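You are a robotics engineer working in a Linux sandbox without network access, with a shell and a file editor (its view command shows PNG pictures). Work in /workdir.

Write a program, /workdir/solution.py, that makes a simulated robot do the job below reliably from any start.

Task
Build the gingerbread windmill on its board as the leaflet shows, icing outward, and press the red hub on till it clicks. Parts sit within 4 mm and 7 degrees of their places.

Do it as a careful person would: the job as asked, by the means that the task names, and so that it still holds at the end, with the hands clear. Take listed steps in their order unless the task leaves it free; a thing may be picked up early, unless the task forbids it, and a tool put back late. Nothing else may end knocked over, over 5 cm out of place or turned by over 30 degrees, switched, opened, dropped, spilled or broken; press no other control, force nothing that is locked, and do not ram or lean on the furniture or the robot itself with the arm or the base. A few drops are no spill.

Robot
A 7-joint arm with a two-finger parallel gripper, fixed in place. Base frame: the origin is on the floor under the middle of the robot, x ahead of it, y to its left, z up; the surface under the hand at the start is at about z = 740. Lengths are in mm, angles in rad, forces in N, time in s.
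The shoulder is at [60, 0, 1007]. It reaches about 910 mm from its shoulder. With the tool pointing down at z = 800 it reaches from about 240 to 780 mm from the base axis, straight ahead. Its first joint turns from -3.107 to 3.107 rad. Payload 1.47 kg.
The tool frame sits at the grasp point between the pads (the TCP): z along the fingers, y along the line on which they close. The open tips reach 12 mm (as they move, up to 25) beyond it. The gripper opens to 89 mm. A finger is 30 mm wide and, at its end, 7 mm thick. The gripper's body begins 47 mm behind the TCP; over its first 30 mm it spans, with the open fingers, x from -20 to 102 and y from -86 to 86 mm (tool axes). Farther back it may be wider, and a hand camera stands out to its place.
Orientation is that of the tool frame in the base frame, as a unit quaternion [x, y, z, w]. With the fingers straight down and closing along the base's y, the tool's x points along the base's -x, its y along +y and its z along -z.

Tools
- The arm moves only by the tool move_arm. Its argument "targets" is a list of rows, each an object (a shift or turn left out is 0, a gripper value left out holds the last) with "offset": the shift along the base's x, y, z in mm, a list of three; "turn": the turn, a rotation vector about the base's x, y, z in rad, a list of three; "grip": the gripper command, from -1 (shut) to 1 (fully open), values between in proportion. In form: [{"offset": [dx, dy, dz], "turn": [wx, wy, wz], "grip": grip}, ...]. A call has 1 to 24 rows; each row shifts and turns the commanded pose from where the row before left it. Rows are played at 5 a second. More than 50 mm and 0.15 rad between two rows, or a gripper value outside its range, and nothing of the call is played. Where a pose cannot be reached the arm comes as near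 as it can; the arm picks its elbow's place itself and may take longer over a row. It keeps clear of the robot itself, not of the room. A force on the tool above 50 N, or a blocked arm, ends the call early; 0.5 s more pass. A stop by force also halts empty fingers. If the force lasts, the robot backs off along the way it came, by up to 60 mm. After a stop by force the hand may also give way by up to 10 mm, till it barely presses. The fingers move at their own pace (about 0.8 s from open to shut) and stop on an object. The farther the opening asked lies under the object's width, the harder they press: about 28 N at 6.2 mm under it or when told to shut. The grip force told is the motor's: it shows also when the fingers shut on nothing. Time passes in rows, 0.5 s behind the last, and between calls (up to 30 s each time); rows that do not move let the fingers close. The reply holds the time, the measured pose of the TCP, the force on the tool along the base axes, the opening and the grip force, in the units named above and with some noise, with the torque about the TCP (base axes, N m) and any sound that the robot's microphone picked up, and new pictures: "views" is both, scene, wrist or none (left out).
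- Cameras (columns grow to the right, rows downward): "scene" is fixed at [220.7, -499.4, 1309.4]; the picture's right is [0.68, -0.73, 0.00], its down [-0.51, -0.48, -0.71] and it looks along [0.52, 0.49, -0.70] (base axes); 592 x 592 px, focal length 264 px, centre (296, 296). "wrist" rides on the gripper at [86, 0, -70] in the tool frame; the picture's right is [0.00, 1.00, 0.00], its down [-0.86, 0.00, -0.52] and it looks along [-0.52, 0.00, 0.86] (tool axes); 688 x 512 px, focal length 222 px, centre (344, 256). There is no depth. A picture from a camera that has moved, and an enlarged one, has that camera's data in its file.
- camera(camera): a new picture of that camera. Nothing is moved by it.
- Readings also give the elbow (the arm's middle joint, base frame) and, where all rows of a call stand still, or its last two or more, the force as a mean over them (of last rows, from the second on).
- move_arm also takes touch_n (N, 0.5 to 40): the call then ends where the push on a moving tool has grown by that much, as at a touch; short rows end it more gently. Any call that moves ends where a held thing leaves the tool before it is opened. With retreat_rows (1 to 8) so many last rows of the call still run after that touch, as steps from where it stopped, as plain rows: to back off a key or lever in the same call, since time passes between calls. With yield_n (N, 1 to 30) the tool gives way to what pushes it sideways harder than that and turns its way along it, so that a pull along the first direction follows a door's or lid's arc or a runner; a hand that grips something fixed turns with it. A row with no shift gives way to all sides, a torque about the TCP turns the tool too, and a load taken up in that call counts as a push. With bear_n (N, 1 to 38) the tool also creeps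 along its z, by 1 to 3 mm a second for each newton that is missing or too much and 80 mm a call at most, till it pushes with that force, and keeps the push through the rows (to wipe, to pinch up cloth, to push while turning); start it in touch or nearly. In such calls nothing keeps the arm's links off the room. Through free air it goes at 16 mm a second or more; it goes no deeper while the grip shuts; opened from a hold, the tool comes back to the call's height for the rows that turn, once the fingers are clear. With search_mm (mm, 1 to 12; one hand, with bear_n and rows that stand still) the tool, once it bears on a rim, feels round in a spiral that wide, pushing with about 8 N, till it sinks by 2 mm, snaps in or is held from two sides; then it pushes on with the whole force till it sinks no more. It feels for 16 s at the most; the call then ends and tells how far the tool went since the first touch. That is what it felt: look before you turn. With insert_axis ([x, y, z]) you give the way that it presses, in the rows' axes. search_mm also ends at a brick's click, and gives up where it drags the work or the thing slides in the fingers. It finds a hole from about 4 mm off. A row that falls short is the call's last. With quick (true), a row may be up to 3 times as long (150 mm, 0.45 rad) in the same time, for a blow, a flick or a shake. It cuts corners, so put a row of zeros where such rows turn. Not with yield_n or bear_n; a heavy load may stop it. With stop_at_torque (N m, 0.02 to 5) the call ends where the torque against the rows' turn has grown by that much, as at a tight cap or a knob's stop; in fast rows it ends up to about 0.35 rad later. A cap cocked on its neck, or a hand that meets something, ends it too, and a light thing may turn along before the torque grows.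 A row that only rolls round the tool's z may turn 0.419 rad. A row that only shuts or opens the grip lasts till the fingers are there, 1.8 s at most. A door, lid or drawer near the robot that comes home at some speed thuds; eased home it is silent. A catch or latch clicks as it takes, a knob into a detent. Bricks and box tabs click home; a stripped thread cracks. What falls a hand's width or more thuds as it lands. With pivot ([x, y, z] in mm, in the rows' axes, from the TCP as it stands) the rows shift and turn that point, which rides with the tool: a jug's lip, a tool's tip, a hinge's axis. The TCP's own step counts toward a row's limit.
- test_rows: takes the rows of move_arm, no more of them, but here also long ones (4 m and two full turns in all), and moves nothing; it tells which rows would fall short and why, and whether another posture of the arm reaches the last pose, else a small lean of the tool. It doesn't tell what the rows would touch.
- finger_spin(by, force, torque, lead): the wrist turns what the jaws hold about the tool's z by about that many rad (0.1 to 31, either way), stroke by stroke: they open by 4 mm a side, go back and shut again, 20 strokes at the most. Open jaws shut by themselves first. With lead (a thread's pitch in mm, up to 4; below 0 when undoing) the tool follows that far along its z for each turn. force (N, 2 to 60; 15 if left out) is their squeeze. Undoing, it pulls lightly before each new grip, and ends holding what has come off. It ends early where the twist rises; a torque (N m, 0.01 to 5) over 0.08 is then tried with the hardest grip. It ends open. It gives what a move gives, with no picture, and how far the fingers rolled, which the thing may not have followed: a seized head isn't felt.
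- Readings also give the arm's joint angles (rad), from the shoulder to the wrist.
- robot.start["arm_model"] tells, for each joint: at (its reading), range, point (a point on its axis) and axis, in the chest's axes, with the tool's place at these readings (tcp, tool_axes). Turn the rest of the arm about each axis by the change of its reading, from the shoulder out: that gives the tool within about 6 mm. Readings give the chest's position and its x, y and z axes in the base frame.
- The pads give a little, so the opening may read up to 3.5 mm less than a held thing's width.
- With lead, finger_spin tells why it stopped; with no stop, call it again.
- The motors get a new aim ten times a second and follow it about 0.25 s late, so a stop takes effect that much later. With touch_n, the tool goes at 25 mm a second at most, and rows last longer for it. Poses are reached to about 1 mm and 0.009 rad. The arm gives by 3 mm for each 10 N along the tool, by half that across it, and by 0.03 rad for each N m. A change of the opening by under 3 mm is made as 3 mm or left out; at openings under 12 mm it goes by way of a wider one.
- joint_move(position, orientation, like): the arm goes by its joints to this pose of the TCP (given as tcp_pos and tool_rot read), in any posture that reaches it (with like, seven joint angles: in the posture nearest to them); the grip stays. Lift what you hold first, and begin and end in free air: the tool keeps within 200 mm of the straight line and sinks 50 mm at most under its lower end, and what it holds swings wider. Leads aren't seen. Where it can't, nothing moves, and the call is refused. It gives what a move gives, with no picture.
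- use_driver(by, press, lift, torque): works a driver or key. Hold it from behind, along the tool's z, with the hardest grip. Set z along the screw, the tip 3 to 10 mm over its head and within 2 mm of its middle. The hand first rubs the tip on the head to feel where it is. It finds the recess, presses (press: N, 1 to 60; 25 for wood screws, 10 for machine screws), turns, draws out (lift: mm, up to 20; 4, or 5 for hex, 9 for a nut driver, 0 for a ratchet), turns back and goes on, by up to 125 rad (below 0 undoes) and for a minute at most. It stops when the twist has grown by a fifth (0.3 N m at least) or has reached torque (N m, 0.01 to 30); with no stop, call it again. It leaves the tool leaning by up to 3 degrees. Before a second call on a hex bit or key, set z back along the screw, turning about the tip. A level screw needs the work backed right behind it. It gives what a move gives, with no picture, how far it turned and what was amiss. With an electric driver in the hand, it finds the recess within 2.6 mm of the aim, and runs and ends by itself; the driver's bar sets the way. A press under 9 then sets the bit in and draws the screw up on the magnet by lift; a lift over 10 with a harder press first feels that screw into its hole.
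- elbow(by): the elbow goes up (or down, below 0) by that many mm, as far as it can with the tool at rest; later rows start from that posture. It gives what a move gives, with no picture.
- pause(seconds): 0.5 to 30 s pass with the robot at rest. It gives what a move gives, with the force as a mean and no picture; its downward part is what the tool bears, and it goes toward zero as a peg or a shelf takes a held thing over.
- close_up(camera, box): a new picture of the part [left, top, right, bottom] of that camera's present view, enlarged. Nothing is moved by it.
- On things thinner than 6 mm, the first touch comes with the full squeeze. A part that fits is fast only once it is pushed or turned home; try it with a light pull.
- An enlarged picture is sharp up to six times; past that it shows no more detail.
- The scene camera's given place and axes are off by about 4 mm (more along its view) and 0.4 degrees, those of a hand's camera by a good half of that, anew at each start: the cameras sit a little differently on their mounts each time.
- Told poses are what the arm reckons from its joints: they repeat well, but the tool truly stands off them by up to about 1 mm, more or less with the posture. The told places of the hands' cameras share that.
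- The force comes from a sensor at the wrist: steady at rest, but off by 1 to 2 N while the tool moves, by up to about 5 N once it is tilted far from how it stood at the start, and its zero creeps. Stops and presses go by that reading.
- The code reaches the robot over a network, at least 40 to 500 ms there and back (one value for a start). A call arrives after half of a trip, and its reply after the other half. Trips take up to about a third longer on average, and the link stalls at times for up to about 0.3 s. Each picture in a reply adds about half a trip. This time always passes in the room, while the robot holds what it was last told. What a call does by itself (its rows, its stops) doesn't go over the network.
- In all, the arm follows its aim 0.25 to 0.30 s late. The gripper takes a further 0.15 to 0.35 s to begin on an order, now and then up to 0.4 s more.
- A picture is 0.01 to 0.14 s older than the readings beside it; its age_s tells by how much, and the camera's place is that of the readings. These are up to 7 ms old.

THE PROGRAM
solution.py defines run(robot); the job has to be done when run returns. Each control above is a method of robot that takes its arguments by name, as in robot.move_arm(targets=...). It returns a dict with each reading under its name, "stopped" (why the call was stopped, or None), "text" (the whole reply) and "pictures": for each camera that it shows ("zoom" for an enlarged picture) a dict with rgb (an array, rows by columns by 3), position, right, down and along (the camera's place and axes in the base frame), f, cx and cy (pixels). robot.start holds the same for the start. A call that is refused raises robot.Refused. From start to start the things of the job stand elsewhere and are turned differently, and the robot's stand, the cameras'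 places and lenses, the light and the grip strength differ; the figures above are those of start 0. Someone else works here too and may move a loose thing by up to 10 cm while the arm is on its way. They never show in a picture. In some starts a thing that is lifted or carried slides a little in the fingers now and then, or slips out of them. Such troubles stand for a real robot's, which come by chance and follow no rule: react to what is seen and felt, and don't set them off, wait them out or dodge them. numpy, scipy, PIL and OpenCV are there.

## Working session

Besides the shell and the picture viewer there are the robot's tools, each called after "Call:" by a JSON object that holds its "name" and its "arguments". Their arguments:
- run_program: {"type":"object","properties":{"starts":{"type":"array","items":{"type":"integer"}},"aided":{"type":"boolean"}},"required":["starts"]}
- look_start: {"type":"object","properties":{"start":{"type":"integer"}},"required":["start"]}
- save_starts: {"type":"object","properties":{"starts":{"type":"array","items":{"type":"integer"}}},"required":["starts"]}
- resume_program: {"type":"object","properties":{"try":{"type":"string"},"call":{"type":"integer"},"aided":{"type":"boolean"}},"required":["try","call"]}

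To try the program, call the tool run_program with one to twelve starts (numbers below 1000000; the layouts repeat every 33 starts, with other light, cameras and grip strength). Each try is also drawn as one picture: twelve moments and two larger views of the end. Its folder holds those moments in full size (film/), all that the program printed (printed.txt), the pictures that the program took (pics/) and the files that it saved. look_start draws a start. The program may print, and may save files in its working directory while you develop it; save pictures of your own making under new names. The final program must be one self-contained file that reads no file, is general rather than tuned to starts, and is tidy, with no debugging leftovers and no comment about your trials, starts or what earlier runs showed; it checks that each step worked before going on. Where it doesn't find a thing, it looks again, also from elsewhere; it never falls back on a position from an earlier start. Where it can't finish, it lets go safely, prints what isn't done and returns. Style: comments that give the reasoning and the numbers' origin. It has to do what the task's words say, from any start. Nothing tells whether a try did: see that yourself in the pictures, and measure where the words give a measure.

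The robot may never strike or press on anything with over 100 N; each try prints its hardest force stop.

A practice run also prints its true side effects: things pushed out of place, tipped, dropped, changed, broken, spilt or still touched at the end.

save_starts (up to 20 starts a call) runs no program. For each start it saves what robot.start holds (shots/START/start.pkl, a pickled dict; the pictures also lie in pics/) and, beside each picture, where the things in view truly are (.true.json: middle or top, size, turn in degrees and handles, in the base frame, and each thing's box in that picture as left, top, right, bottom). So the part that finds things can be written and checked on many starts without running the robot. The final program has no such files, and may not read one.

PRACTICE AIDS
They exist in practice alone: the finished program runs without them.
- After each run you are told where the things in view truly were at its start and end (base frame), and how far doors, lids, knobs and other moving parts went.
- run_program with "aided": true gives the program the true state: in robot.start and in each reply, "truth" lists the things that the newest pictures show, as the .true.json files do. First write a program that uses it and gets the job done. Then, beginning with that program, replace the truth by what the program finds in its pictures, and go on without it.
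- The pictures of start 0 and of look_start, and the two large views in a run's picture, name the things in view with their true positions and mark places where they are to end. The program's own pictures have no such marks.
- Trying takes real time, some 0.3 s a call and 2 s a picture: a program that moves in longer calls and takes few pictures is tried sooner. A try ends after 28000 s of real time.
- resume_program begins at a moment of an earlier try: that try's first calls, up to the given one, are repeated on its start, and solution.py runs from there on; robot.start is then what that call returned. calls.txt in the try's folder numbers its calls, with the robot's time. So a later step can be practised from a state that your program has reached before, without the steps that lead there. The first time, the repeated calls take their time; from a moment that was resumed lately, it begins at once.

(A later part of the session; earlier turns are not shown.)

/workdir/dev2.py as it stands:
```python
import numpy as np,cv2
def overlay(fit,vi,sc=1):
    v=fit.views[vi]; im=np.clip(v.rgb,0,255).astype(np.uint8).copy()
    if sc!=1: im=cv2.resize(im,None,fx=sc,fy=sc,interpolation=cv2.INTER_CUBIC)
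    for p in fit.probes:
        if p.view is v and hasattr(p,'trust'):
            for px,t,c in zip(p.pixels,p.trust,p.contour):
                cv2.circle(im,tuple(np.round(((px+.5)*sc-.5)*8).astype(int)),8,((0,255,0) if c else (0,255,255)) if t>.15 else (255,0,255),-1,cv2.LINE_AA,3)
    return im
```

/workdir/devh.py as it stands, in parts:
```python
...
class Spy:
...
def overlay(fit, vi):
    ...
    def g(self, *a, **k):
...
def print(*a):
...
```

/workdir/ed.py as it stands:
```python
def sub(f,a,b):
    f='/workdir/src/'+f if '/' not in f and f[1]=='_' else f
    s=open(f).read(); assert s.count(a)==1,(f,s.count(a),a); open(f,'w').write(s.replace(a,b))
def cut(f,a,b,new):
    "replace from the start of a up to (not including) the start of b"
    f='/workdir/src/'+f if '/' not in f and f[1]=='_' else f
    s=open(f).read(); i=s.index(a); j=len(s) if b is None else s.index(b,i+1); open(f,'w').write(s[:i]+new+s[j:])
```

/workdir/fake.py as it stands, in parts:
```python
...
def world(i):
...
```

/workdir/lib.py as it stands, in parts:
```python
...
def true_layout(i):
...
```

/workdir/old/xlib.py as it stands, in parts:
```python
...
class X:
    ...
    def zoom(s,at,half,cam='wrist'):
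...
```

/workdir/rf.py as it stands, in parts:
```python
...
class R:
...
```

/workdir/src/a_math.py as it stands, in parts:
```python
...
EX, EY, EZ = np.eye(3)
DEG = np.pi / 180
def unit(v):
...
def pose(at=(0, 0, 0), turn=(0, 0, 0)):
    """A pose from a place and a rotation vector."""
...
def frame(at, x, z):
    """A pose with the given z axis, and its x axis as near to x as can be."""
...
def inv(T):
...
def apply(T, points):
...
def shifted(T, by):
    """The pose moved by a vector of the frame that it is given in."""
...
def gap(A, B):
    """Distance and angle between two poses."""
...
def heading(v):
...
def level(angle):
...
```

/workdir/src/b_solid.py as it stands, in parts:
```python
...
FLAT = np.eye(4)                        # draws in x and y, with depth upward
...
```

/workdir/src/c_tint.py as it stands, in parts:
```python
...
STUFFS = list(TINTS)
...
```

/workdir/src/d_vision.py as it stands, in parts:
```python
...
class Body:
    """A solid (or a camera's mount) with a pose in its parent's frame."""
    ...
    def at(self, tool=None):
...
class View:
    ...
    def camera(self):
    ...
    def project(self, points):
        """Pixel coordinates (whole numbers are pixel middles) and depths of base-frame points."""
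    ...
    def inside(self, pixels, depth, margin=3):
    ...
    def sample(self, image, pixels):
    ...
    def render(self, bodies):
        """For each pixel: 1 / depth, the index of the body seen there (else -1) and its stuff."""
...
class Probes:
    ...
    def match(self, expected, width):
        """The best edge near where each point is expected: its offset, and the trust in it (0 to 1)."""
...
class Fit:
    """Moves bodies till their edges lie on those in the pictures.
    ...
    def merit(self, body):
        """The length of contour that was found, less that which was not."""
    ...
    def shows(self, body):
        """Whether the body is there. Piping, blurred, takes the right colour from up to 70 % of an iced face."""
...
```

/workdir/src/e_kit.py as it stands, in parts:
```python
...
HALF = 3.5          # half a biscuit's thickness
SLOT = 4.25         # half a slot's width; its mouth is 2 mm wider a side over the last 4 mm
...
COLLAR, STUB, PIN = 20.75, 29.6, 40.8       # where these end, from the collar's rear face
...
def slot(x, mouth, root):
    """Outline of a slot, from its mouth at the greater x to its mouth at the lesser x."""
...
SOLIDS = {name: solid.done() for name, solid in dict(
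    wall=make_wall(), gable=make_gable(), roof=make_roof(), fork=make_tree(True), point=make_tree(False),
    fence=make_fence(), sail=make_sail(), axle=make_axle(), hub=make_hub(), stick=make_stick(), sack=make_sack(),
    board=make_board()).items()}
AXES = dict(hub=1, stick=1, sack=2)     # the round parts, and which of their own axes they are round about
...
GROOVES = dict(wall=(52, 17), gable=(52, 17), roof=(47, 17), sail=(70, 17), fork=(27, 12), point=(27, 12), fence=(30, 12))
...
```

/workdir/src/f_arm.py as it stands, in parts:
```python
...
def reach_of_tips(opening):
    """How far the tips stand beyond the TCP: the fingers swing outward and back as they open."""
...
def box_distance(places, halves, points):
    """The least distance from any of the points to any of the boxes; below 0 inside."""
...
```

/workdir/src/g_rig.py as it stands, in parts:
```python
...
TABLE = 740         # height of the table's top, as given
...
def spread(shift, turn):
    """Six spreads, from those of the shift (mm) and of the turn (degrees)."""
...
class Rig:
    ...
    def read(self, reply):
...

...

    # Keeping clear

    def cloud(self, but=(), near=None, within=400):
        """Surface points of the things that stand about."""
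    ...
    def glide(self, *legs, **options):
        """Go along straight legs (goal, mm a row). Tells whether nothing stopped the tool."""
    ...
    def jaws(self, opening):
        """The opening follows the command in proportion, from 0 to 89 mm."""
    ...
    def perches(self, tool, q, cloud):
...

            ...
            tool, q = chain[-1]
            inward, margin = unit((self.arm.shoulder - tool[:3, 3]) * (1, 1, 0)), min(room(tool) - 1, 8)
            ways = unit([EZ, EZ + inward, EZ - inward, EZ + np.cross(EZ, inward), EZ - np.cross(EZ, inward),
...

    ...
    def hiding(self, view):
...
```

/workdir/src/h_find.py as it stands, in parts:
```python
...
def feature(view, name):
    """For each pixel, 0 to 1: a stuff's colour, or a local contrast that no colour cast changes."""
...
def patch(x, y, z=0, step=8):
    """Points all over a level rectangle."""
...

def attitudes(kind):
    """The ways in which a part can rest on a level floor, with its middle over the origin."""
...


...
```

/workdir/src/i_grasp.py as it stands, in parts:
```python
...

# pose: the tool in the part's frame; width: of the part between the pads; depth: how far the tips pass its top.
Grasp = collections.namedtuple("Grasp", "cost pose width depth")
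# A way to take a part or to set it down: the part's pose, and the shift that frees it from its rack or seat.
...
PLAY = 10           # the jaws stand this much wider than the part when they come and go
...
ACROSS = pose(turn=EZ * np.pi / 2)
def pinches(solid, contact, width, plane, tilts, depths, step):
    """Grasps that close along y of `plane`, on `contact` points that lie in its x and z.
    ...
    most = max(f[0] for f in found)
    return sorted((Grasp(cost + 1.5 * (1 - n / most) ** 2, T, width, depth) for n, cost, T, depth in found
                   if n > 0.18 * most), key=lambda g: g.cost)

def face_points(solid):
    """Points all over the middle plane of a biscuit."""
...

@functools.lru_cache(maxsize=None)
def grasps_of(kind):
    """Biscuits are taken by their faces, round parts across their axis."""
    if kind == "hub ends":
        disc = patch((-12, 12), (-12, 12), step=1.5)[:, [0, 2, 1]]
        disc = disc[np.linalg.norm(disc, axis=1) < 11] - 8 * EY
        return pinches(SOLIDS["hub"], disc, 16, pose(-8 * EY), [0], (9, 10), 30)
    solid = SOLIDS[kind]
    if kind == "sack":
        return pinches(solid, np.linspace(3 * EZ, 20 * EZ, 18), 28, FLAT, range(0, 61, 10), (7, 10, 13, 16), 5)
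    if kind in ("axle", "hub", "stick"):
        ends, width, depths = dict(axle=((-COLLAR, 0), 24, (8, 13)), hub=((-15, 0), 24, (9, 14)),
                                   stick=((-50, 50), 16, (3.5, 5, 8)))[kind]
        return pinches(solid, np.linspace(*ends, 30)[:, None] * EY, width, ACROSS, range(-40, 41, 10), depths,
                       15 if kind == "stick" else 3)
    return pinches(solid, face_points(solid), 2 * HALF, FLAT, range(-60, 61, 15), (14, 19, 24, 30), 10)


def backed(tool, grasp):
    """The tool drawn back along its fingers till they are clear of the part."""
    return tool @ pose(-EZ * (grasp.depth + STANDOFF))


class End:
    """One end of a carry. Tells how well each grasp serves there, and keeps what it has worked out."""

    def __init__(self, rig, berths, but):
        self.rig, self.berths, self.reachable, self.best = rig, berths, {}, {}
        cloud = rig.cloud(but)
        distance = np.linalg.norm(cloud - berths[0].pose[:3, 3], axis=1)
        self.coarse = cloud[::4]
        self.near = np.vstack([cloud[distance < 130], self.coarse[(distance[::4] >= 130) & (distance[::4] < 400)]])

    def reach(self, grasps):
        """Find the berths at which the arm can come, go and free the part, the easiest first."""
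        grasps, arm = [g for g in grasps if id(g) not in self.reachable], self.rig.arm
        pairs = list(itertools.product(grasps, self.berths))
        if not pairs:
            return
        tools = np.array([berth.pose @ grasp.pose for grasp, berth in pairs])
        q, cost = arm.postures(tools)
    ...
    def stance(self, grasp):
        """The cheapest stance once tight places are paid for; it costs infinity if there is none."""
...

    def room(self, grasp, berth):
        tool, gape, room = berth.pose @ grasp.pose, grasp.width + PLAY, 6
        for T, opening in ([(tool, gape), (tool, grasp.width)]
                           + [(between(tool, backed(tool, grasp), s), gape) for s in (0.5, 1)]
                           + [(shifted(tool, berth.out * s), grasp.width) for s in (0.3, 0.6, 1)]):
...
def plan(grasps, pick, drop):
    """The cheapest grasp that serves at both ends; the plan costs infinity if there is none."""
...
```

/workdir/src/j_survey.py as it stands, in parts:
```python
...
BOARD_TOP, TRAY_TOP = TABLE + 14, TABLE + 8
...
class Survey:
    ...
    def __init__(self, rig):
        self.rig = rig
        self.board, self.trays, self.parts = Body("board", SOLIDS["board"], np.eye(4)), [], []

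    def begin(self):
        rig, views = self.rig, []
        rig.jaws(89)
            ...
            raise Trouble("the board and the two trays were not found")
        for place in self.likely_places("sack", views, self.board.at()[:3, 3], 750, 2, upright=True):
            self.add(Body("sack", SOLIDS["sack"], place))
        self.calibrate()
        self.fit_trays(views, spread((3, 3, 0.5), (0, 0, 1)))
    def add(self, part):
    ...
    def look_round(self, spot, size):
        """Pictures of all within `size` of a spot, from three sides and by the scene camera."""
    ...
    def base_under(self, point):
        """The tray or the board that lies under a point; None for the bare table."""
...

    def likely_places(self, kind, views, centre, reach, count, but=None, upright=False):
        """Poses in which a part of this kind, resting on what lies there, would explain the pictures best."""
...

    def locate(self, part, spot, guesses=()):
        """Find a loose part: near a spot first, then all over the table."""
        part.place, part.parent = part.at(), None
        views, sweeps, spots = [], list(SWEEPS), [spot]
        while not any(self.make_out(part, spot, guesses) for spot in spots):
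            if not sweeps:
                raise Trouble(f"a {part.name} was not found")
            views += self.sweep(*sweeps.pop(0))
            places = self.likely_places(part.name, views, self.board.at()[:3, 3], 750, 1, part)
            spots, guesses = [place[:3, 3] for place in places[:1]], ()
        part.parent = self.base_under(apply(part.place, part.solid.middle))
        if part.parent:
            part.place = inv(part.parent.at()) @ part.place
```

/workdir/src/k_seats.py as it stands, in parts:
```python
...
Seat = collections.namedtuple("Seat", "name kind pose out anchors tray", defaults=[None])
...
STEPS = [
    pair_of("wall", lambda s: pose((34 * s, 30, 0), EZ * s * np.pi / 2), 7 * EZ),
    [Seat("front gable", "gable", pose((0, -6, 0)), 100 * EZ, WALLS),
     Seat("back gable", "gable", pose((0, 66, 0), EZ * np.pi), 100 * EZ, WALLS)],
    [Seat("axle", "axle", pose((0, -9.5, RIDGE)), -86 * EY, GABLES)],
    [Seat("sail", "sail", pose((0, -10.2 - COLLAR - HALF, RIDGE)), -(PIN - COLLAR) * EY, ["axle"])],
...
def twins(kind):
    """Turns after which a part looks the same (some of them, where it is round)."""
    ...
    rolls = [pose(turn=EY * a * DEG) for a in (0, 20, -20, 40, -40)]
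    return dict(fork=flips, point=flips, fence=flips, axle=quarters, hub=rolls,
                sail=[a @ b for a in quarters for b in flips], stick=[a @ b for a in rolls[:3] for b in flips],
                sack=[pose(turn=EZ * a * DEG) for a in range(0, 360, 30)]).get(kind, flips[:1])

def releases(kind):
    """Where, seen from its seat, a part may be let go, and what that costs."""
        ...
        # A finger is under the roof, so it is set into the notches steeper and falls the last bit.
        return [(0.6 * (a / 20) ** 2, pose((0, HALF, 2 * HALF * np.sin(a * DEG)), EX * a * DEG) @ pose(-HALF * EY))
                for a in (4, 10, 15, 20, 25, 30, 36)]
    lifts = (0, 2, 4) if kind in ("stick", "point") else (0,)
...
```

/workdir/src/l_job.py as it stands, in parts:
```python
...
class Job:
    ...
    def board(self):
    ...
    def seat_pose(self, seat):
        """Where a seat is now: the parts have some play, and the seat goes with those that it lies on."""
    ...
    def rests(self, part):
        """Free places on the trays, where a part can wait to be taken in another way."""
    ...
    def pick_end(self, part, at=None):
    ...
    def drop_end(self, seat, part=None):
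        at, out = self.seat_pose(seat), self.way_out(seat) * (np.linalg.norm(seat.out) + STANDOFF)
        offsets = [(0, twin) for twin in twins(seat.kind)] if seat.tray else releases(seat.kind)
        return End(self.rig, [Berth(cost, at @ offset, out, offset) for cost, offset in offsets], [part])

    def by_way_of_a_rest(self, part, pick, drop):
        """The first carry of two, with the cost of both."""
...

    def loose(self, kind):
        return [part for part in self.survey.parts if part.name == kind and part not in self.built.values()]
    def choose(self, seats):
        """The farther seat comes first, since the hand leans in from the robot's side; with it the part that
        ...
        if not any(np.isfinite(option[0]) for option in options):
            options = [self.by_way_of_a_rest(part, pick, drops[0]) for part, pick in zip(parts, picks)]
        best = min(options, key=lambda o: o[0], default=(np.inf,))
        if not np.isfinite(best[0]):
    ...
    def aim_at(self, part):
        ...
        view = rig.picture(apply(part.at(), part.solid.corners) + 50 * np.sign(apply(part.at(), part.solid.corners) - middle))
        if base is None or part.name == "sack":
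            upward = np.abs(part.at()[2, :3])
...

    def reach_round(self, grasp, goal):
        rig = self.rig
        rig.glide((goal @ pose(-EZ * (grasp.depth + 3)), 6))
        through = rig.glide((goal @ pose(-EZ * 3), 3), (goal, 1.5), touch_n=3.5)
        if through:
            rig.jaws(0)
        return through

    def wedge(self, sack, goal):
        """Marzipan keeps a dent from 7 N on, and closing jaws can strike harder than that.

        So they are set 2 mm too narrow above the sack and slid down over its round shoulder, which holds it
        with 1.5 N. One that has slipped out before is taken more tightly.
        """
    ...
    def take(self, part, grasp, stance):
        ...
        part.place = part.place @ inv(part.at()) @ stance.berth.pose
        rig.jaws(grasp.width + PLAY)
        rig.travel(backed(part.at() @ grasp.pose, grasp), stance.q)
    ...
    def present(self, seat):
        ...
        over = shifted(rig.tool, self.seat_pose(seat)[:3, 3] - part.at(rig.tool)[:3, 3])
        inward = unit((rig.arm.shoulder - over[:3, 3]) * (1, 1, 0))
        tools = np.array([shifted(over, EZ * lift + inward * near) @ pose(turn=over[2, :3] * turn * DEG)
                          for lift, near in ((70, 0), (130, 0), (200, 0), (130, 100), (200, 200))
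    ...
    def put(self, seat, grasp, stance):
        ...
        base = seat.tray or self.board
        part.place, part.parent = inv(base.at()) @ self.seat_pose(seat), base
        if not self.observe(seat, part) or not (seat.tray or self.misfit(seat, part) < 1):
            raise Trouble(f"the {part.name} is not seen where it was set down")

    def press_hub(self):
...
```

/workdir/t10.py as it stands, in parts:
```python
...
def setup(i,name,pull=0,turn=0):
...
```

```bash
cd /workdir; cp -r src src_v4; python3 - <<'E'
from ed import *
cut('h_find.py','def attitudes(kind):',None,'''# The colours that give a part away. Icing is left out: the table and the board look the same.
COLOURS = dict(fork=("green", "bread"), point=("green", "bread"), sail=("bread", "red"), axle=("yellow", "black"),
               hub=("red",), stick=("red",), sack=("sack",))


class Hull:
    """Where in space the views agree on a part's colours, as far as the known things do not account for them."""

    def __init__(self, views, known, kind, centre, reach, cell):
        self.solid, self.cell, self.low = SOLIDS[kind], cell, np.r_[centre[:2] - reach, TABLE - 2 * cell]
        axes = [np.arange(low, low + size, cell) for low, size in zip(self.low, (2 * reach, 2 * reach, 220))]
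        self.grid = np.stack(np.meshgrid(*axes, indexing="ij"), -1)
        colours, total, count = COLOURS.get(kind, ("bread",)), 0, 0
        for view in views:
            near, _, stuffs = view.render(known(view))
            pixels, depth = view.project(self.grid.reshape(len(self.grid), -1, 3))
            scale = view.f / np.median(np.abs(depth))
            # Stripes of icing, up to 10 mm wide, count as the part; a known thing of its colour tells nothing.
            alike = np.float32(np.max([feature(view, name) for name in colours], 0))
            alike = cv2.morphologyEx(alike, cv2.MORPH_CLOSE, np.ones((int(np.clip(5 * scale, 1, 8)) * 2 + 1,) * 2, np.uint8))
            taken = cv2.dilate(np.uint8(np.isin(stuffs, [STUFFS.index(name) for name in colours])), np.ones((5, 5), np.uint8))
            evidence = cv2.GaussianBlur((2 - taken) * alike - 1, (0, 0), max(0.5, 0.3 * cell * scale))
            seen = view.inside(pixels, depth) & ((depth - 6) * view.sample(near, pixels) < 1)
            total, count = total + seen * view.sample(evidence, pixels), count + seen
        self.score = ((total - 0.3) / (count + 1)).reshape(self.grid.shape[:3])
        self.score[:, :, :2] = -1.5      # under the table's top

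    def rate(self, turns, middles, points, weights):
        cells = np.rint((points @ turns.transpose(0, 2, 1) + (middles - self.low)[:, None]) / self.cell).astype(int)
        return self.score.ravel()[np.ravel_multi_index(cells.T, self.score.shape, "clip")].T @ weights

    def search(self, count, apart, chains=60):
        """The best poses, unlike each other: the part's surface has the colour, and a rim round it has not."""
        random, body = np.random.default_rng(0), self.solid.cloud - self.solid.middle
        tree = cKDTree(body)
        body = body[np.unique(np.round(body / (np.ptp(body, axis=0).max() / 9)), axis=0, return_index=True)[1]]
        rim = body + 7 * unit(body + 1e-6)
        rim = rim[tree.query(rim)[0] > 4]
        marks = np.r_[body * 0.92, rim], np.r_[np.full(len(body), 1 / len(body)), np.full(len(rim), -0.4 / len(rim))]
        # Random poses through the likeliest cells; the best of them climb on, each by itself.
        seeds = self.grid.reshape(-1, 3)[np.argsort(-self.score.ravel())[:int(3e5 / self.cell ** 3)]]
        turns = Rotation.from_quat(random.normal(size=(8000, 4))).as_matrix()
        middles = random.choice(seeds, 8000) - np.einsum("kij,kj->ki", turns, random.choice(body, 8000))
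        best = np.argsort(-self.rate(turns, middles, *marks))[:chains]
        for step in np.geomspace(1, 0.08, 25):
            jolt = random.normal(size=(chains, 40, 6)) * random.random((chains, 40, 1)) * step * spread(12, 30)
            jolt[:, 0] = 0
            turns = Rotation.from_rotvec(jolt.reshape(-1, 6)[:, 3:]).as_matrix() @ np.repeat(turns[best], 40, 0)
            middles = np.repeat(middles[best], 40, 0) + jolt.reshape(-1, 6)[:, :3]
            score = self.rate(turns, middles, *marks)
            best = score.reshape(chains, 40).argmax(1) + 40 * np.arange(chains)
        found = []
        for k in sorted(best, key=lambda k: -score[k]):
            place = frame(middles[k], turns[k][:, 0], turns[k][:, 2]) @ pose(-self.solid.middle)
            unlike = (tree.query(apply(inv(T) @ place, body + self.solid.middle) - self.solid.middle)[0].max() > apart
                      for T in found)
            if score[k] > 0.05 and all(unlike):
                found.append(place)
        return found[:count]


def look_alikes(kind, place):
    """Poses that fill much the same space. Icing is too thin to tell in a hull, and small round parts too plump."""
    solid = SOLIDS[kind]
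    middle = apply(place, solid.middle)
    if kind in ("sack", "hub"):
        axes = [EZ, -EZ] + [level(angle * DEG) for angle in range(0, 360, 30)]
        upright = pose(turn=EX * np.pi / 2) if kind == "hub" else np.eye(4)
        return [frame(middle, np.cross(axis, (1, 2, 3)), axis) @ upright @ pose(-solid.middle) for axis in axes]
    angles = dict(wall=(0, 90, 180, 270), roof=(0,), fence=(0, 180), axle=(0, 30, 60)).get(kind, (0,))
    flips = (0, 180) if kind in ("wall", "gable", "roof") else (0,)
    return [place @ pose(solid.middle, EY * angle * DEG) @ pose(turn=EZ * flip * DEG) @ pose(-solid.middle)
            for angle in angles for flip in flips]
''')
E
cat > t14.py <<'E'
# t14.py run:fitno ... : Hull finder on saved make_out fits
from rf import *
import sys
for a in sys.argv[1:]:
    d,n=a.split(':'); r=R('runs/%s/fit%03d.pkl'%(d,int(n))); part=r.seen[0]; t=time.time()
    spot=np.mean([v.camera()[:3,3]+v.camera()[:3,2]*(748-v.camera()[2,3])/v.camera()[2,2] for v in r.views[:-1]],0)
    known=lambda v:[x for x in r.things if x is not part]+v.robot
    H=Hull(r.views,known,part.name,spot,220,4); t1=time.time(); C=H.search(3,9); print(a,part.name,'spot',spot,'%.1fs %.1fs'%(t1-t,time.time()-t1))
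    best=(-1e9,)
    for c in C:
        res=[]
        for p in look_alikes(part.name,c):
            part.place=p
            for dd in (spread(4,8),spread(2,4)): f=Fit(r.views,[part],{part:dd},lambda v:r.things+v.robot)
            res.append('%.2f/%.2f'%(f.support[part],f.cover[part]))
            if f.merit(part)>best[0]: best=(f.merit(part),f,part.place)
        print('  ',apply(c,part.solid.middle),'y',c[:3,1],'z',c[:3,2],' '.join(res))
    if C:
        print('  best',apply(best[2],part.solid.middle),'y',best[2][:3,1],'z',best[2][:3,2],'%.0f'%best[0],'%.0fs'%(time.time()-t))
        from PIL import Image
        Image.fromarray(np.hstack([np.pad(overlay(best[1],k),((0,592-r.views[k].size[1]),(0,0),(0,0))) for k in range(len(r.views))[-3:]])).save('o_%s_%s.jpg'%(d,n))
E
grep -n "fit2[5-9]\|fit3[0-3]" runs/034_start11/printed.txt | cut -c1-110 | head -3; python3 t14.py 035_start20:23 035_start9:26 034_start11:27; cat t9a.txt | cut -c1-150
```

```text
32:  fit25 #78 wall[-2.4 -0.5 0.3 -0.8 0.2 -0.5] | sup wall 0.16/1505 c0.38 0.6s
33:  fit26 #78 wall[-1.4 -1.0 1.7 0.0 0.7 0.8] | sup wall 0.12/1322 c0.36 0.6s
34:  fit27 #78 wall[8.4 -3.7 -2.6 0.9 3.1 -0.2] | sup wall 0.12/1606 c0.07 0.6s
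035_start20:23 sack spot [285.9  363.26 748.  ] 0.6s 0.6s
   [288.99 356.01 755.59] y [-0.81 -0.59  0.01] z [-0.01  0.   -1.  ] 0.32/0.82 0.45/0.84 0.38/0.78 0.37/0.76 0.38/0.81 0.38/0.81 0.35/0.75 0.71/0.88 0.71/0.88 0.71/0.88 0.35/0.75 0.34/0.78 0.31/0.72 0.34/0.76
   [285.16 356.2  753.28] y [ 0.07 -0.96 -0.28] z [0.99 0.02 0.17] 0.32/0.77 0.47/0.84 0.38/0.78 0.37/0.75 0.38/0.81 0.34/0.78 0.29/0.72 0.71/0.88 0.71/0.88 0.46/0.82 0.35/0.75 0.33/0.78 0.31/0.72 0.37/0.77
   [285.22 354.31 756.35] y [ 0.03 -0.99 -0.1 ] z [ 0.74  0.09 -0.67] 0.32/0.81 0.44/0.84 0.38/0.77 0.38/0.75 0.29/0.70 0.29/0.70 0.31/0.72 0.71/0.88 0.71/0.88 0.55/0.85 0.36/0.75 0.34/0.78 0.31/0.72 0.37/0.77
  best [284.37 356.15 755.85] y [-0.03 -0.57 -0.82] z [-1.    0.03  0.02] 264 47s
035_start9:26 sack spot [ 24.09 462.74 748.  ] 0.5s 0.6s
   [ 16.41 462.23 756.43] y [-0.19  0.98 -0.1 ] z [-0.04 -0.11 -0.99] 0.36/0.90 0.48/0.92 0.28/0.72 0.39/0.79 0.40/0.79 0.32/0.72 0.37/0.76 0.37/0.76 0.40/0.79 0.73/0.89 0.73/0.89 0.33/0.76 0.32/0.75 0.31/0.75
   [ 16.33 462.89 756.35] y [-0.71  0.7  -0.02] z [-0.06 -0.03  1.  ] 0.36/0.91 0.49/0.92 0.29/0.72 0.39/0.79 0.40/0.78 0.32/0.72 0.37/0.76 0.37/0.76 0.40/0.78 0.73/0.89 0.73/0.89 0.34/0.75 0.31/0.75 0.31/0.75
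   [ 15.81 463.95 758.04] y [ 0.81 -0.58 -0.02] z [0.37 0.49 0.79] 0.36/0.90 0.48/0.91 0.27/0.71 0.39/0.79 0.40/0.78 0.32/0.72 0.37/0.76 0.37/0.76 0.40/0.79 0.73/0.89 0.73/0.89 0.33/0.75 0.31/0.76 0.31/0.76
  best [ 14.21 460.38 755.34] y [ 0.27 -0.27 -0.92] z [-0.7  -0.71 -0.  ] 293 51s
034_start11:27 wall spot [474.54 290.14 748.  ] 0.6s 0.3s
   [486.79 290.09 789.9 ] y [ 0.92 -0.09 -0.39] z [ 0.08  1.   -0.03] 0.25/0.77 0.34/0.79 0.85/0.82 0.68/0.82 0.24/0.78 0.37/0.80 0.35/0.75 0.35/0.76
   [479.13 291.75 794.7 ] y [-0.93 -0.    0.37] z [ 0.01 -1.    0.01] 0.37/0.76 0.24/0.79 0.68/0.82 0.85/0.82 0.32/0.75 0.29/0.78 0.36/0.73 0.26/0.73
   [497.74 274.63 789.26] y [-0.85 -0.53 -0.  ] z [ 0.   -0.01  1.  ] 0.27/0.74 0.23/0.72 0.22/0.78 0.23/0.76 0.23/0.72 0.23/0.74 0.23/0.70 0.27/0.69
  best [495.24 286.12 785.35] y [ 0.71  0.01 -0.71] z [0.71 0.   0.71] 2587 37s
8 left wall    cost 0.00 (g 0.00 p 0.00 d 0.00) at [ 0.  0. 93.] depth 32 tilt 0 0 0.9s
8 right wall   cost 0.31 (g 0.10 p 0.22 d 0.00) at [15.49  0.   96.44] depth 32 tilt 15 15 0.1s
8 back gable   cost 0.34 (g 0.28 p 0.03 d 0.04) at [-11.13   0.   139.28] depth 31 tilt 30 30 3.4s
8 axle         cost 0.59 (g 0.15 p 0.19 d 0.25) at [ -0.   -18.    16.76] depth 20 tilt 9 0 1.9s
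8 sail         cost 0.89 (g 0.59 p 0.28 d 0.02) at [59.64  0.   63.3 ] depth 31 tilt 30 30 1.3s
8 rest         cost 0.39 (g 0.00 p 0.39 d 0.00) at [ 0.  -8.  26.5] depth 10 tilt 0 0 8.5s
8 hub          cost 1.33 (g 0.35 p 0.85 d 0.12) at [ -0.   -20.92  14.96] depth 20 tilt 10 22 8.5s
8 left roof    cost 0.13 (g 0.06 p 0.01 d 0.07) at [ 1.81  0.   70.52] depth 33 tilt 15 43 0.8s
8 right roof   cost 0.44 (g 0.06 p 0.00 d 0.38) at [ 0.  0. 73.] depth 26 tilt 0 30 0.9s
8 stick        cost 0.50 (g 0.02 p 0.00 d 0.48) at [ 0.   0.  21.5] depth 8 tilt 0 0 2.3s
8 left fork    cost 0.20 (g 0.20 p 0.00 d 0.00) at [ 0.  0. 65.] depth 32 tilt 0 0 0.3s
8 right fork   cost 0.20 (g 0.20 p 0.00 d 0.00) at [ 0.  0. 65.] depth 32 tilt 0 0 0.0s
8 left point   cost 1.46 (g 0.94 p 0.00 d 0.52) at [ 0.  0. 96.] depth 21 tilt 0 0 6.8s
8 right point  cost 1.46 (g 0.94 p 0.00 d 0.52) at [ 0.  0. 96.] depth 21 tilt 0 0 2.4s
8 left fence   cost 0.22 (g 0.19 p 0.02 d 0.00) at [-20.     0.    41.95] depth 26 tilt 0 0 0.8s
8 right fence  cost 0.22 (g 0.19 p 0.02 d 0.00) at [20.    0.   41.95] depth 26 tilt 0 0 0.3s
8 left sack    cost 1.04 (g 0.71 p 0.00 d 0.33) at [ 3.02  0.   37.54] depth 27 tilt 20 20 31.8s
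8 right sack   cost 1.29 (g 0.80 p 0.01 d 0.47) at [15.79  0.   31.96] depth 29 tilt 10 10 18.5s
8 103s !! front gable
```

```bash
cd /workdir; python3 -c "
from PIL import Image
import glob
W=Image.new('RGB',(1968,1100)); W.paste(Image.open('o_034_start11_27.jpg'),(0,0))
for k,f in enumerate(['runs/035_start6/pics/089_zoom.png','runs/035_start6/pics/098_zoom.png',sorted(glob.glob('runs/035_start9/pics/1[0-2]*zoom.png'))[0]]): W.paste(Image.open(f),(k*660,592))
W.resize((1476,825)).save('m.png')"
```

```text
(no output)
```

View /workdir/m.png

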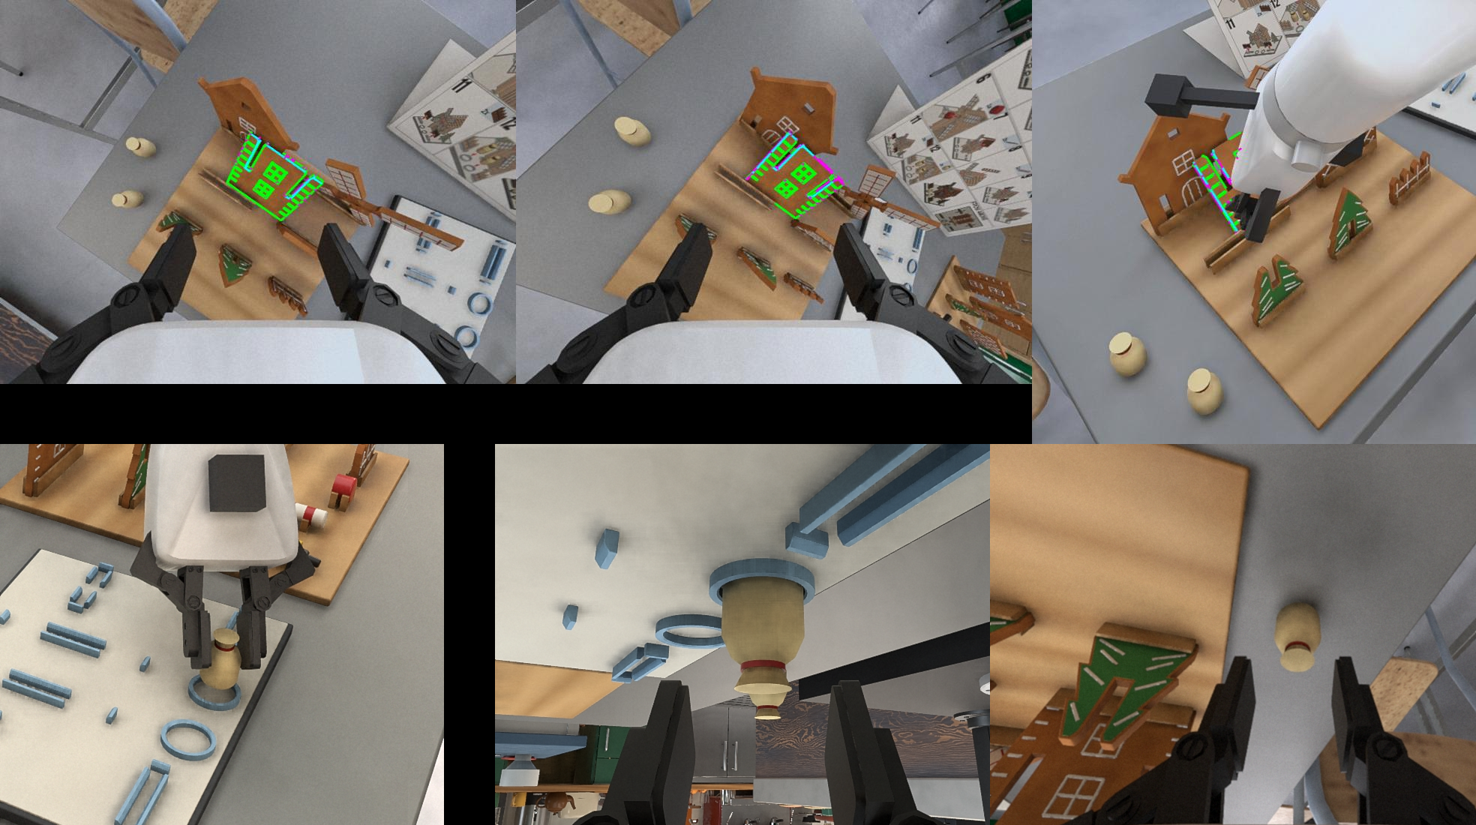

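```bash
cd /workdir; python3 - <<'E'
from ed import *
sub('h_find.py','def __init__(self, views, known, kind, centre, reach, cell):','def __init__(self, views, known, kind, centre, reach, height, cell):')
sub('h_find.py','(2 * reach, 2 * reach, 220))]','(2 * reach, 2 * reach, height + 2 * cell))]')
cut('j_survey.py','    def likely_places(','    def locate(','''    def likely_spots(self, kind, views, count, but=None):
        """Where on the whole table a part of this kind may be."""
        hull = Hull(views, lambda view: [t for t in self.rig.hiding(view) if t is not but], kind,
                    self.board.at()[:3, 3], 750, 54, 6)
        return [apply(place, hull.solid.middle) for place in hull.search(count, 25, chains=200)]

    def make_out(self, part, spot, guesses=()):
        """Look closely round a spot, and give the part the pose there that explains most of its contour."""
        rig, found, before = self.rig, [], part.place
        views = self.look_round(np.r_[spot[:2], TRAY_TOP], 150)
        hull = Hull(views, lambda view: [t for t in rig.hiding(view) if t is not part], part.name, spot, 240, 200, 4)
        batches = [look_alikes(part.name, place) for place in hull.search(4, 25 if part.name in AXES else 9)]
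        for batch in batches[:1] + [guesses] + batches[1:]:
            for part.place in batch:
                if rig.fit(views, [part], {part: spread(4, 8)}).support[part] > 0.3:
                    fit = rig.fit(views, [part], {part: spread(2, 4)})
                    if fit.shows(part) and fit.length[part] > 60:
                        found.append((fit.merit(part), fit.support[part], part.place))
            if any(support > 0.7 for _, support, _ in found):
                break
        part.place = max(found, key=lambda f: f[0])[2] if found else before
        return bool(found)

''')
sub('j_survey.py','''            places = self.likely_places(part.name, views, self.board.at()[:3, 3], 750, 1, part)
            spots, guesses = [place[:3, 3] for place in places[:1]], ()
''','''            spots, guesses = self.likely_spots(part.name, views, 2, part), ()
''')
sub('j_survey.py','''        for place in self.likely_places("sack", views, self.board.at()[:3, 3], 750, 2, upright=True):
            self.add(Body("sack", SOLIDS["sack"], place))
''','''        for spot in self.likely_spots("sack", views, 2):
            self.add(Body("sack", SOLIDS["sack"], pose((*spot[:2], TABLE))))
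''')
E
cat > t15.py <<'E'
from rf import *
import sys,re
for d in sys.argv[1:]:
    i=int(d.split('start')[1]); L=[l for l in open(d+'/printed.txt') if re.match(r'  fit\d+ #\d+ tray',l)]
    n=[int(re.match(r'  fit(\d+)',l)[1]) for l in L[:4]][-1]
    r=R('%s/fit%03d.pkl'%(d,n)); t=time.time()
    known=lambda v:[x for x in r.things if x.name!='sack']+v.robot
    H=Hull(r.views,known,'sack',r.by['board'].at()[:3,3],750,54,6); C=H.search(4,25,200)
    T=np.array([q['centre'] for q in true_layout(i%33)[2]])
    print(d,len(r.views),'%.1fs'%(time.time()-t),len(T),[('%.0f'%np.linalg.norm((T-apply(c,H.solid.middle))[:,:2],axis=1).min(),'%.2f'%H.score[tuple(np.rint((apply(c,H.solid.middle)-H.low)/6).astype(int).clip(0,np.array(H.score.shape)-1))]) for c in C])
E
python3 t15.py runs/028_start5 runs/028_start7 runs/034_* runs/035_*; cat t9a.txt | grep "^22" | tail -4
```

```text
runs/028_start5 7 2.1s 2 [('2', '0.81'), ('3', '0.38')]
runs/028_start7 7 2.2s 2 [('5', '0.81')]
runs/034_start10 3 2.0s 2 [('1', '0.57'), ('1', '0.61'), ('91', '0.29'), ('64', '0.27')]
runs/034_start11 7 3.0s 2 [('6', '0.70'), ('2', '0.59'), ('295', '-0.07')]
runs/034_start13 7 2.5s 2 [('1', '0.77'), ('2', '0.56')]
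runs/034_start6 3 1.8s 2 [('3', '0.67'), ('3', '0.35'), ('24', '0.35'), ('184', '0.13')]
runs/035_start13 7 2.3s 2 [('1', '0.78'), ('2', '0.53')]
runs/035_start20 3 1.4s 2 [('1', '0.64'), ('7', '0.54'), ('197', '0.06'), ('194', '0.23')]
runs/035_start6 3 1.6s 2 [('3', '0.67'), ('2', '0.35'), ('24', '0.35'), ('12', '0.35')]
runs/035_start9 7 2.1s 2 [('1', '0.51'), ('5', '0.74'), ('170', '-0.00'), ('173', '-0.38')]
22 left fence   cost 0.22 (g 0.19 p 0.02 d 0.00) at [-20.     0.    41.95] depth 26 tilt 0 0 0.6s
22 right fence  cost 0.42 (g 0.19 p 0.20 d 0.03) at [-20.     0.    41.95] depth 26 tilt 0 0 0.4s
22 left sack    cost 0.87 (g 0.46 p 0.00 d 0.41) at [ 2.    0.   34.72] depth 30 tilt 20 20 19.7s
22 102s !! right sack
```

```bash
cd /workdir; python3 - <<'E'
from ed import *
sub('j_survey.py','''        return [apply(place, hull.solid.middle) for place in hull.search(count, 25, chains=200)]
''','''        spots = []
        while len(spots) < count and (places := hull.search(1, 0)):
            spots.append(apply(places[0], hull.solid.middle))
            hull.score[np.linalg.norm((hull.grid - spots[-1])[..., :2], axis=-1) < 24] = -0.3
        return spots
''')
sub('t15.py','C=H.search(4,25,200)','''C=[]
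    while len(C)<3 and (p:=H.search(1,0)):
        C+=p; H.score[np.linalg.norm((H.grid-apply(p[0],H.solid.middle))[...,:2],axis=-1)<24]=-0.3''')
E
python3 t15.py runs/028_start5 runs/028_start7 runs/034_* runs/035_* | sed "s/, '-0.30'//g"; python3 - <<'E'
from t10 import *
job,seat=setup(8,'front gable')
for p in job.survey.parts:
    if p.name=='gable': print(p.at()[:3,3], p.parent.name)
job=world(8)
for p in job.survey.parts:
    if p.name=='gable':
        print(p.at()[:3,3],np.hypot(*(p.at()[:2,3]-[60,0])),'yaw vs radial %.0f'%((heading(p.at()[:3,1])-heading(p.at()[:3,3]-[60,0,0]))/DEG),diag(job.pick_end(p),grasps_of('gable'))[0])
print(true_layout(22)[2])
E
```

```text
runs/028_start5 7 2.6s 2 [('2'), ('5'), ('121')]
runs/028_start7 7 2.6s 2 [('5'), ('9'), ('96')]
runs/034_start10 3 2.1s 2 [('2'), ('1'), ('91')]
runs/034_start11 7 2.6s 2 [('5'), ('1'), ('195')]
runs/034_start13 7 2.4s 2 [('1'), ('2'), ('133')]
runs/034_start6 3 2.0s 2 [('1'), ('3'), ('188')]
runs/035_start13 7 2.6s 2 [('2'), ('2'), ('130')]
runs/035_start20 3 2.1s 2 [('2'), ('8'), ('199')]
runs/035_start6 3 2.0s 2 [('3'), ('1'), ('189')]
runs/035_start9 7 2.4s 2 [('3'), ('5'), ('170')]
[404.48 399.85 754.  ] board
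[798. 239. 748.] tray
[237. 805. 748.] 824.2293370173134 yaw vs radial -33 reach 70/784 room 0
[798. 239. 748.] 775.7351352104661 yaw vs radial 44 reach 294/784 room 118 best 0.30
[{'name': 'marzipan sack', 'centre': [721.0, 123.0, 754.0], 'size': [28.0, 28.0, 38.0], 'yaw': -107.0, 'tilt': 90, 'foot_top_z': [738.0, 770.0]}, {'name': 'marzipan sack', 'centre': [431.0, 160.0, 767.0], 'size': [28.0, 28.0, 38.0], 'yaw': 60.0, 'tilt': 0, 'foot_top_z': [748.0, 786.0], 'box': [568, 290, 599, 312]}]
```

```bash
cd /workdir; (python3 t9.py -p45 2 25 > t9a.txt 2>&1; python3 t9.py -p80 2 25 >> t9a.txt 2>&1) &
python3 - <<'E'
from ed import *
import re
sub('i_grasp.py','''# pose: the tool in the part's frame; width: of the part between the pads; depth: how far the tips pass its top.
Grasp = collections.namedtuple("Grasp", "cost pose width depth")''','''# pose: the tool in the part's frame; width: of the part between the pads; gape: of the jaws as they come and go;
# depth: how far the tips pass the part's top.
Grasp = collections.namedtuple("Grasp", "cost pose width gape depth")''')
sub('i_grasp.py','''Grasp(cost + 1.5 * (1 - n / most) ** 2, T, width, depth) for n, cost, T, depth in found
                   if n > 0.18 * most)''','''Grasp(cost + 1.5 * (1 - n / most) ** 2, T, width, width + PLAY, depth)
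                   for n, cost, T, depth in found if n > 0.18 * most)''')
cut('i_grasp.py','@functools.lru_cache(maxsize=None)\ndef grasps_of','def backed(','''@functools.lru_cache(maxsize=None)
def grasps_of(kind, all_round=False):
    """Biscuits are taken by their faces, round parts across their axis: from above, or else from all other sides."""
    solid, others = SOLIDS[kind], range(75, 286, 15)
    if kind == "sack":
        return pinches(solid, np.linspace(3 * EZ, 20 * EZ, 18), 28, FLAT, others[:5] if all_round else range(0, 61, 10),
                       (7, 10, 13, 16), 5)
    if kind in ("axle", "hub", "stick"):
        ends, width, depths = dict(axle=((-COLLAR, 0), 24, (8, 13)), hub=((-15, 0), 24, (9, 14)),
                                   stick=((-50, 50), 16, (3.5, 5, 8)))[kind]
        tilts = (-90, -70, -55, 55, 70, 90) if all_round else range(-40, 41, 10)
        return pinches(solid, np.linspace(*ends, 30)[:, None] * EY, width, ACROSS, tilts, depths, 15 if kind == "stick" else 3)
    if all_round:
        return pinches(solid, face_points(solid), 2 * HALF, FLAT, others, (14, 24), 20)
    return pinches(solid, face_points(solid), 2 * HALF, FLAT, range(-60, 61, 15), (14, 19, 24, 30), 10)


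def hub_end_grasps():
    disc = patch((-12, 12), (-12, 12), step=1.5)[:, [0, 2, 1]]
    disc = disc[np.linalg.norm(disc, axis=1) < 11] - 8 * EY
    return pinches(SOLIDS["hub"], disc, 16, pose(-8 * EY), [0], (9, 10), 30)


# Where two edges of a biscuit face away from each other: their middle (x, z), their slope and how far apart they are.
# Walls and gables are too wide for the jaws, so there one finger goes into a slot.
RIMS = dict(wall=[(s * 47.6, z, 0, 14.75) for s in (1, -1) for z in (66, 84)],
            gable=[(s * 46.6, z, 0, 16.75) for s in (1, -1) for z in (16, 34)],
            roof=[(x, 37, 90, 74) for x in (-30, 0, 30)], fork=[(0, 30, 0, 54), (0, 52, 0, 40)],
            point=[(0, 30, 0, 54), (0, 52, 0, 40)], fence=[(0, 18, 0, 66), (0, 27, 0, 66), (9, 21.5, 90, 43)],
            sail=[(r * np.sin(a * DEG), r * np.cos(a * DEG), a, 28) for a in (45, 135, 225, 315) for r in (45, 70)])


def edge_grasps(kind):
    """Grasps for a biscuit that lies flat. The leaning pads' corners pass 6 of its 7 mm, centred on the spot."""
    found = []
    for (x, z, slope, width), face, side, tilt in itertools.product(
            RIMS.get(kind, ()), (1, -1), (1, -1), np.radians([-60, -45, -30, -15, 15, 30, 45, 60])):
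        plane = pose((x, 0, z), EY * slope * DEG) @ frame((0, 0, 0), EZ, face * EY)
        corner = (2 * (np.tan(tilt) - 1 / np.tan(tilt)), 0, HALF - 6)
        tool = (plane @ pose(corner, EY * tilt) @ pose((-15 * np.sign(tilt), 0, reach_of_tips(width)))
                @ frame((0, 0, 0), side * EX, -EZ))
        lever = np.linalg.norm((x, 0, z) - SOLIDS[kind].middle)
        gape = width + (2 * (SLOT - HALF) if kind in ("wall", "gable") else PLAY)
        found.append(Grasp(1 + 0.3 * (lever / 50) ** 2 + 0.2 * tilt ** 2, tool, width, gape, 6 / np.cos(tilt)))
    return found


''')
sub('i_grasp.py','tool, gape, room = berth.pose @ grasp.pose, grasp.width + PLAY, 6','tool, room = berth.pose @ grasp.pose, 6')
sub('i_grasp.py','[(tool, gape), (tool, grasp.width)]','[(tool, grasp.gape), (tool, grasp.width)]')
sub('i_grasp.py','s), gape) for s','s), grasp.gape) for s')
sub('i_grasp.py','''    def room(self, grasp, berth):''','''    def serving(self, grasps):
        """Those of the grasps that can be used here, the best first."""
        self.reach(grasps)
        return sorted((g for g in grasps if self.stance(g).berth), key=lambda g: g.cost)

    def room(self, grasp, berth):''')
s=open('/workdir/src/l_job.py').read().replace('grasp.width + PLAY','grasp.gape'); open('/workdir/src/l_job.py','w').write(s)

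sub('k_seats.py','''    return dict(fork=flips, point=flips, fence=flips, axle=quarters, hub=rolls,
''','''    return dict(fork=flips, point=flips, fence=flips, axle=quarters, hub=rolls, roof=[np.eye(4), pose(74 * EZ, EY * np.pi)],
''')
sub('k_seats.py','''        return [(0.6 * (a / 20) ** 2, pose((0, HALF, 2 * HALF * np.sin(a * DEG)), EX * a * DEG) @ pose(-HALF * EY))
                for a in (4, 10, 15, 20, 25, 30, 36)]''','''        return [(0.6 * (a / 20) ** 2, pose((0, HALF, 2 * HALF * np.sin(a * DEG)), EX * a * DEG) @ pose(-HALF * EY))
                for a in (4, 10, 15, 20, 25, 30, 36)]''')
sub('k_seats.py','''def releases(kind):''','''def righted(kind, place, toward):
    """Of the poses in which a part looks the same, that with its z axis most upward, or else toward the robot."""
    turns = [pose(turn=EY * a * DEG) for a in range(0, 360, 5)] if AXES.get(kind) == 1 else twins(kind)
    return max((place @ turn for turn in turns), key=lambda T: T[:3, 2] @ (EZ + 0.2 * toward))


def releases(kind):''')
sub('j_survey.py','''        part.parent = self.base_under(apply(part.place, part.solid.middle))
''','''        part.place = righted(part.name, part.place, self.rig.inward(part.place))
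        self.astray.add(part)
        part.parent = self.base_under(apply(part.place, part.solid.middle))
''')
sub('j_survey.py','''np.eye(4)), [], []

''','''np.eye(4)), [], []
        self.astray = set()     # the parts that no rack or seat holds in a known pose

''')
sub('g_rig.py','''    # Keeping clear
''','''    def inward(self, place):
        """The level way from a pose toward the robot."""
        return unit((self.arm.shoulder - place[:3, 3]) * (1, 1, 0))

    # Keeping clear
''')
sub('g_rig.py','inward, margin = unit((self.arm.shoulder - tool[:3, 3]) * (1, 1, 0)), min','inward, margin = self.inward(tool), min')
sub('l_job.py','''        inward = unit((rig.arm.shoulder - over[:3, 3]) * (1, 1, 0))
        tools = np.array([shifted(over, EZ * lift + inward * near)''','''        tools = np.array([shifted(over, EZ * lift + rig.inward(over) * near)''')
sub('l_job.py','if base is None or part.name == "sack":','if part in self.survey.astray:')
sub('l_job.py','''        part.place, part.parent = inv(base.at()) @ self.seat_pose(seat), base
''','''        part.place, part.parent = inv(base.at()) @ self.seat_pose(seat), base
        if seat.name != "bare spot":
            self.survey.astray.discard(part)
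''')
cut('l_job.py','    def by_way_of_a_rest(','    def loose(','''    def by_way_of_a_rest(self, part, grasps, pick, drop):
        """The first carry of two, with the cost of both."""
        middle, options = (pick.berths[0].pose + drop.berths[0].pose) / 2, []
        for rest in sorted(self.rests(part), key=lambda r: np.linalg.norm((self.seat_pose(r) - middle)[:3, 3])):
            first = plan(grasps, pick, self.drop_end(rest, part))
            second = plan(grasps_of(part.name), self.pick_end(part, self.seat_pose(rest)), drop) if first.grasp else first
            options.append((first.cost + second.cost, part, rest, first))
            if options[-1][0] < 2.5 + grasps[0].cost:
                break
        return options

    def by_way_of_a_bare_spot(self, part, grasps, pick):
        """A carry that lays a part down on the bare third of the first tray, flat and with its top toward the robot."""
        solid, tray, spots = part.solid, self.survey.trays[0], []
        others, lying = self.rig.cloud([part, tray, self.board]), part.at() @ pose(solid.middle)
        hinge = unit(np.cross(lying[:3, 1 if part.name in GROOVES else 2], EZ) + 1e-3 * EX)
        for x, yaw, lean in itertools.product((0, -75, 75), range(0, 360, 45), range(-75, 76, 25)):
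            place = inv(tray.at()) @ pose(turn=EZ * yaw * DEG) @ pose(turn=hinge * lean * DEG) @ lying @ pose(-solid.middle)
            points = apply(place, solid.cloud)
            y = min(-105 - points[:, 1].mean(), -60 - points[:, 1].max())
            place = shifted(place, (x - points[:, 0].mean(), y, -points[:, 2].min()))
            at = tray.at() @ place
            worth = at[:3, 2] @ self.rig.inward(at) + (2 * abs(at[2, 1]) if part.name in GROOVES else at[2, 2])
            if box_distance((at @ pose(solid.middle))[None], (solid.high - solid.low)[None] / 2, others) > 5:
                spots.append((worth, Seat("bare spot", part.name, place, 10 * EZ, [], tray)))
        for _, spot in sorted(spots, key=lambda s: -s[0]):
            if (way := plan(grasps[:48], pick, self.drop_end(spot, part))).grasp:
                return [(way.cost + 50, part, spot, way)]
        return []

    def detours(self, part, seat, pick, drop):
        """Ways for a part that cannot be brought to its seat by a usual grasp."""
        kind = part.name
        cradled = kind == "hub" and part not in self.survey.astray
        grasps = pick.serving(hub_end_grasps() if cradled else grasps_of(kind) + grasps_of(kind, True) + edge_grasps(kind))
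        if not grasps:
            return []
        options = self.by_way_of_a_rest(part, grasps, pick, drop)
        if kind in RIMS:
            direct = plan(grasps, pick, drop)
            options.append((direct.cost + 0.5, part, seat, direct))
        return [o for o in options if np.isfinite(o[0])] or self.by_way_of_a_bare_spot(part, grasps, pick)

''')
sub('l_job.py','''            options = [self.by_way_of_a_rest(part, pick, drops[0]) for part, pick in zip(parts, picks)]
''','''            options = [option for part, pick in zip(parts, picks) for option in self.detours(part, seats[0], pick, drops[0])]
''')
sub('l_job.py','''        offsets = [(0, twin) for twin in twins(seat.kind)] if seat.tray else releases(seat.kind)
''','''        alike = twins(seat.kind)[:1 if seat.name == "bare spot" else None]
        offsets = [(0, twin) for twin in alike] if seat.tray else releases(seat.kind)
''')
cut('l_job.py','    def reach_round(','    def wedge(','''    def reach_round(self, grasp, goal):
        """Bring the open jaws round the part and shut them. A finger that lands beside a slot tries again to either side."""
        rig = self.rig
        for aside in (0, 0.9, -0.9, 1.8, -1.8) if grasp.gape < grasp.width + 3 else (0,):
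            there = goal @ pose(EY * aside)
            rig.glide((there @ pose(-EZ * (grasp.depth + 3)), 6))
            rig.glide((there @ pose(-EZ * 3), min(3, grasp.depth / 5)), (there, 1.5), touch_n=3.5)
            if gap(rig.tool, there)[0] < 2.5:
                rig.jaws(0)
                return True
        return False

''')
E
cat > t16.py <<'E'
# plan for the fallen wall of 034_start11
from fake import *
from rf import R
job=world(11); r=R('runs/034_start11/fit027.pkl'); sv=job.survey
for t,b in zip(sv.trays,[x for x in r.things if x.name=='tray']): t.place=b.place
part=[p for p in sv.parts if p.name=='wall'][0]
y=unit([.71,.01,-.71]); z=unit([.71,0,.71]); part.place,part.parent=frame([495.24,286.12,785.35],np.cross(y,z),z)@pose(-part.solid.middle),None; sv.astray.add(part)
sv.parts=[p for p in sv.parts if p.name!='wall' or p is part]
t=time.time(); p,seat,w=job.choose(STEPS[0]); print(seat.name,w.cost,w.grasp[2:],tilt(w.pick.berth.pose@w.grasp.pose),tilt(w.drop.berth.pose@w.grasp.pose),time.time()-t)
E
python3 t16.py; python3 t9.py -v 8 | grep -i "gable\|rest\|bare\|!!"
```

```text
rest 1.6636555964840671 (14.75, 16.25, np.float64(8.48528137423857)) 0.40347723180059775 44.92682725786906 5.355238199234009
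8 back gable   cost 0.34 (g 0.28 p 0.03 d 0.04) at [-11.13   0.   139.28] depth 31 tilt 30 30 3.1s
8 rest         cost 1.78 (g 1.68 p 0.02 d 0.07) at [ 46.6  -22.99  50.46] depth 12 tilt 30 30 2.7s
8 front gable  cost 0.35 (g 0.28 p 0.03 d 0.04) at [ 11.13   0.   139.28] depth 31 tilt 30 30 0.1s
8 rest         cost 0.39 (g 0.00 p 0.39 d 0.00) at [ 0.  -8.  26.5] depth 10 tilt 0 0 7.9s
8 84s gable rest 1.8
```

```bash
cd /workdir
sleep 200; cat t9a.txt; python3 t9.py -v 22 | grep "sack\|rest\|bare"
```

```text
2 63s 
25 73s gable rest 0.8; gable back 2.8
2 109s 
22 rest         cost 0.41 (g 0.00 p 0.39 d 0.01) at [ 0.  -8.  26.5] depth 10 tilt 0 20 10.4s
22 left sack    cost 0.87 (g 0.46 p 0.00 d 0.41) at [ 2.    0.   34.72] depth 30 tilt 20 20 20.4s
22 bare spot    cost 4.38 (g 2.40 p 0.00 d 1.98) at [17.52  0.   15.  ] depth 21 tilt 0 50 30.6s
22 right sack   cost 1.18 (g 0.62 p 0.08 d 0.48) at [ 2.93  0.   35.07] depth 30 tilt 10 30 12.5s
22 105s sack bare 4.4
```

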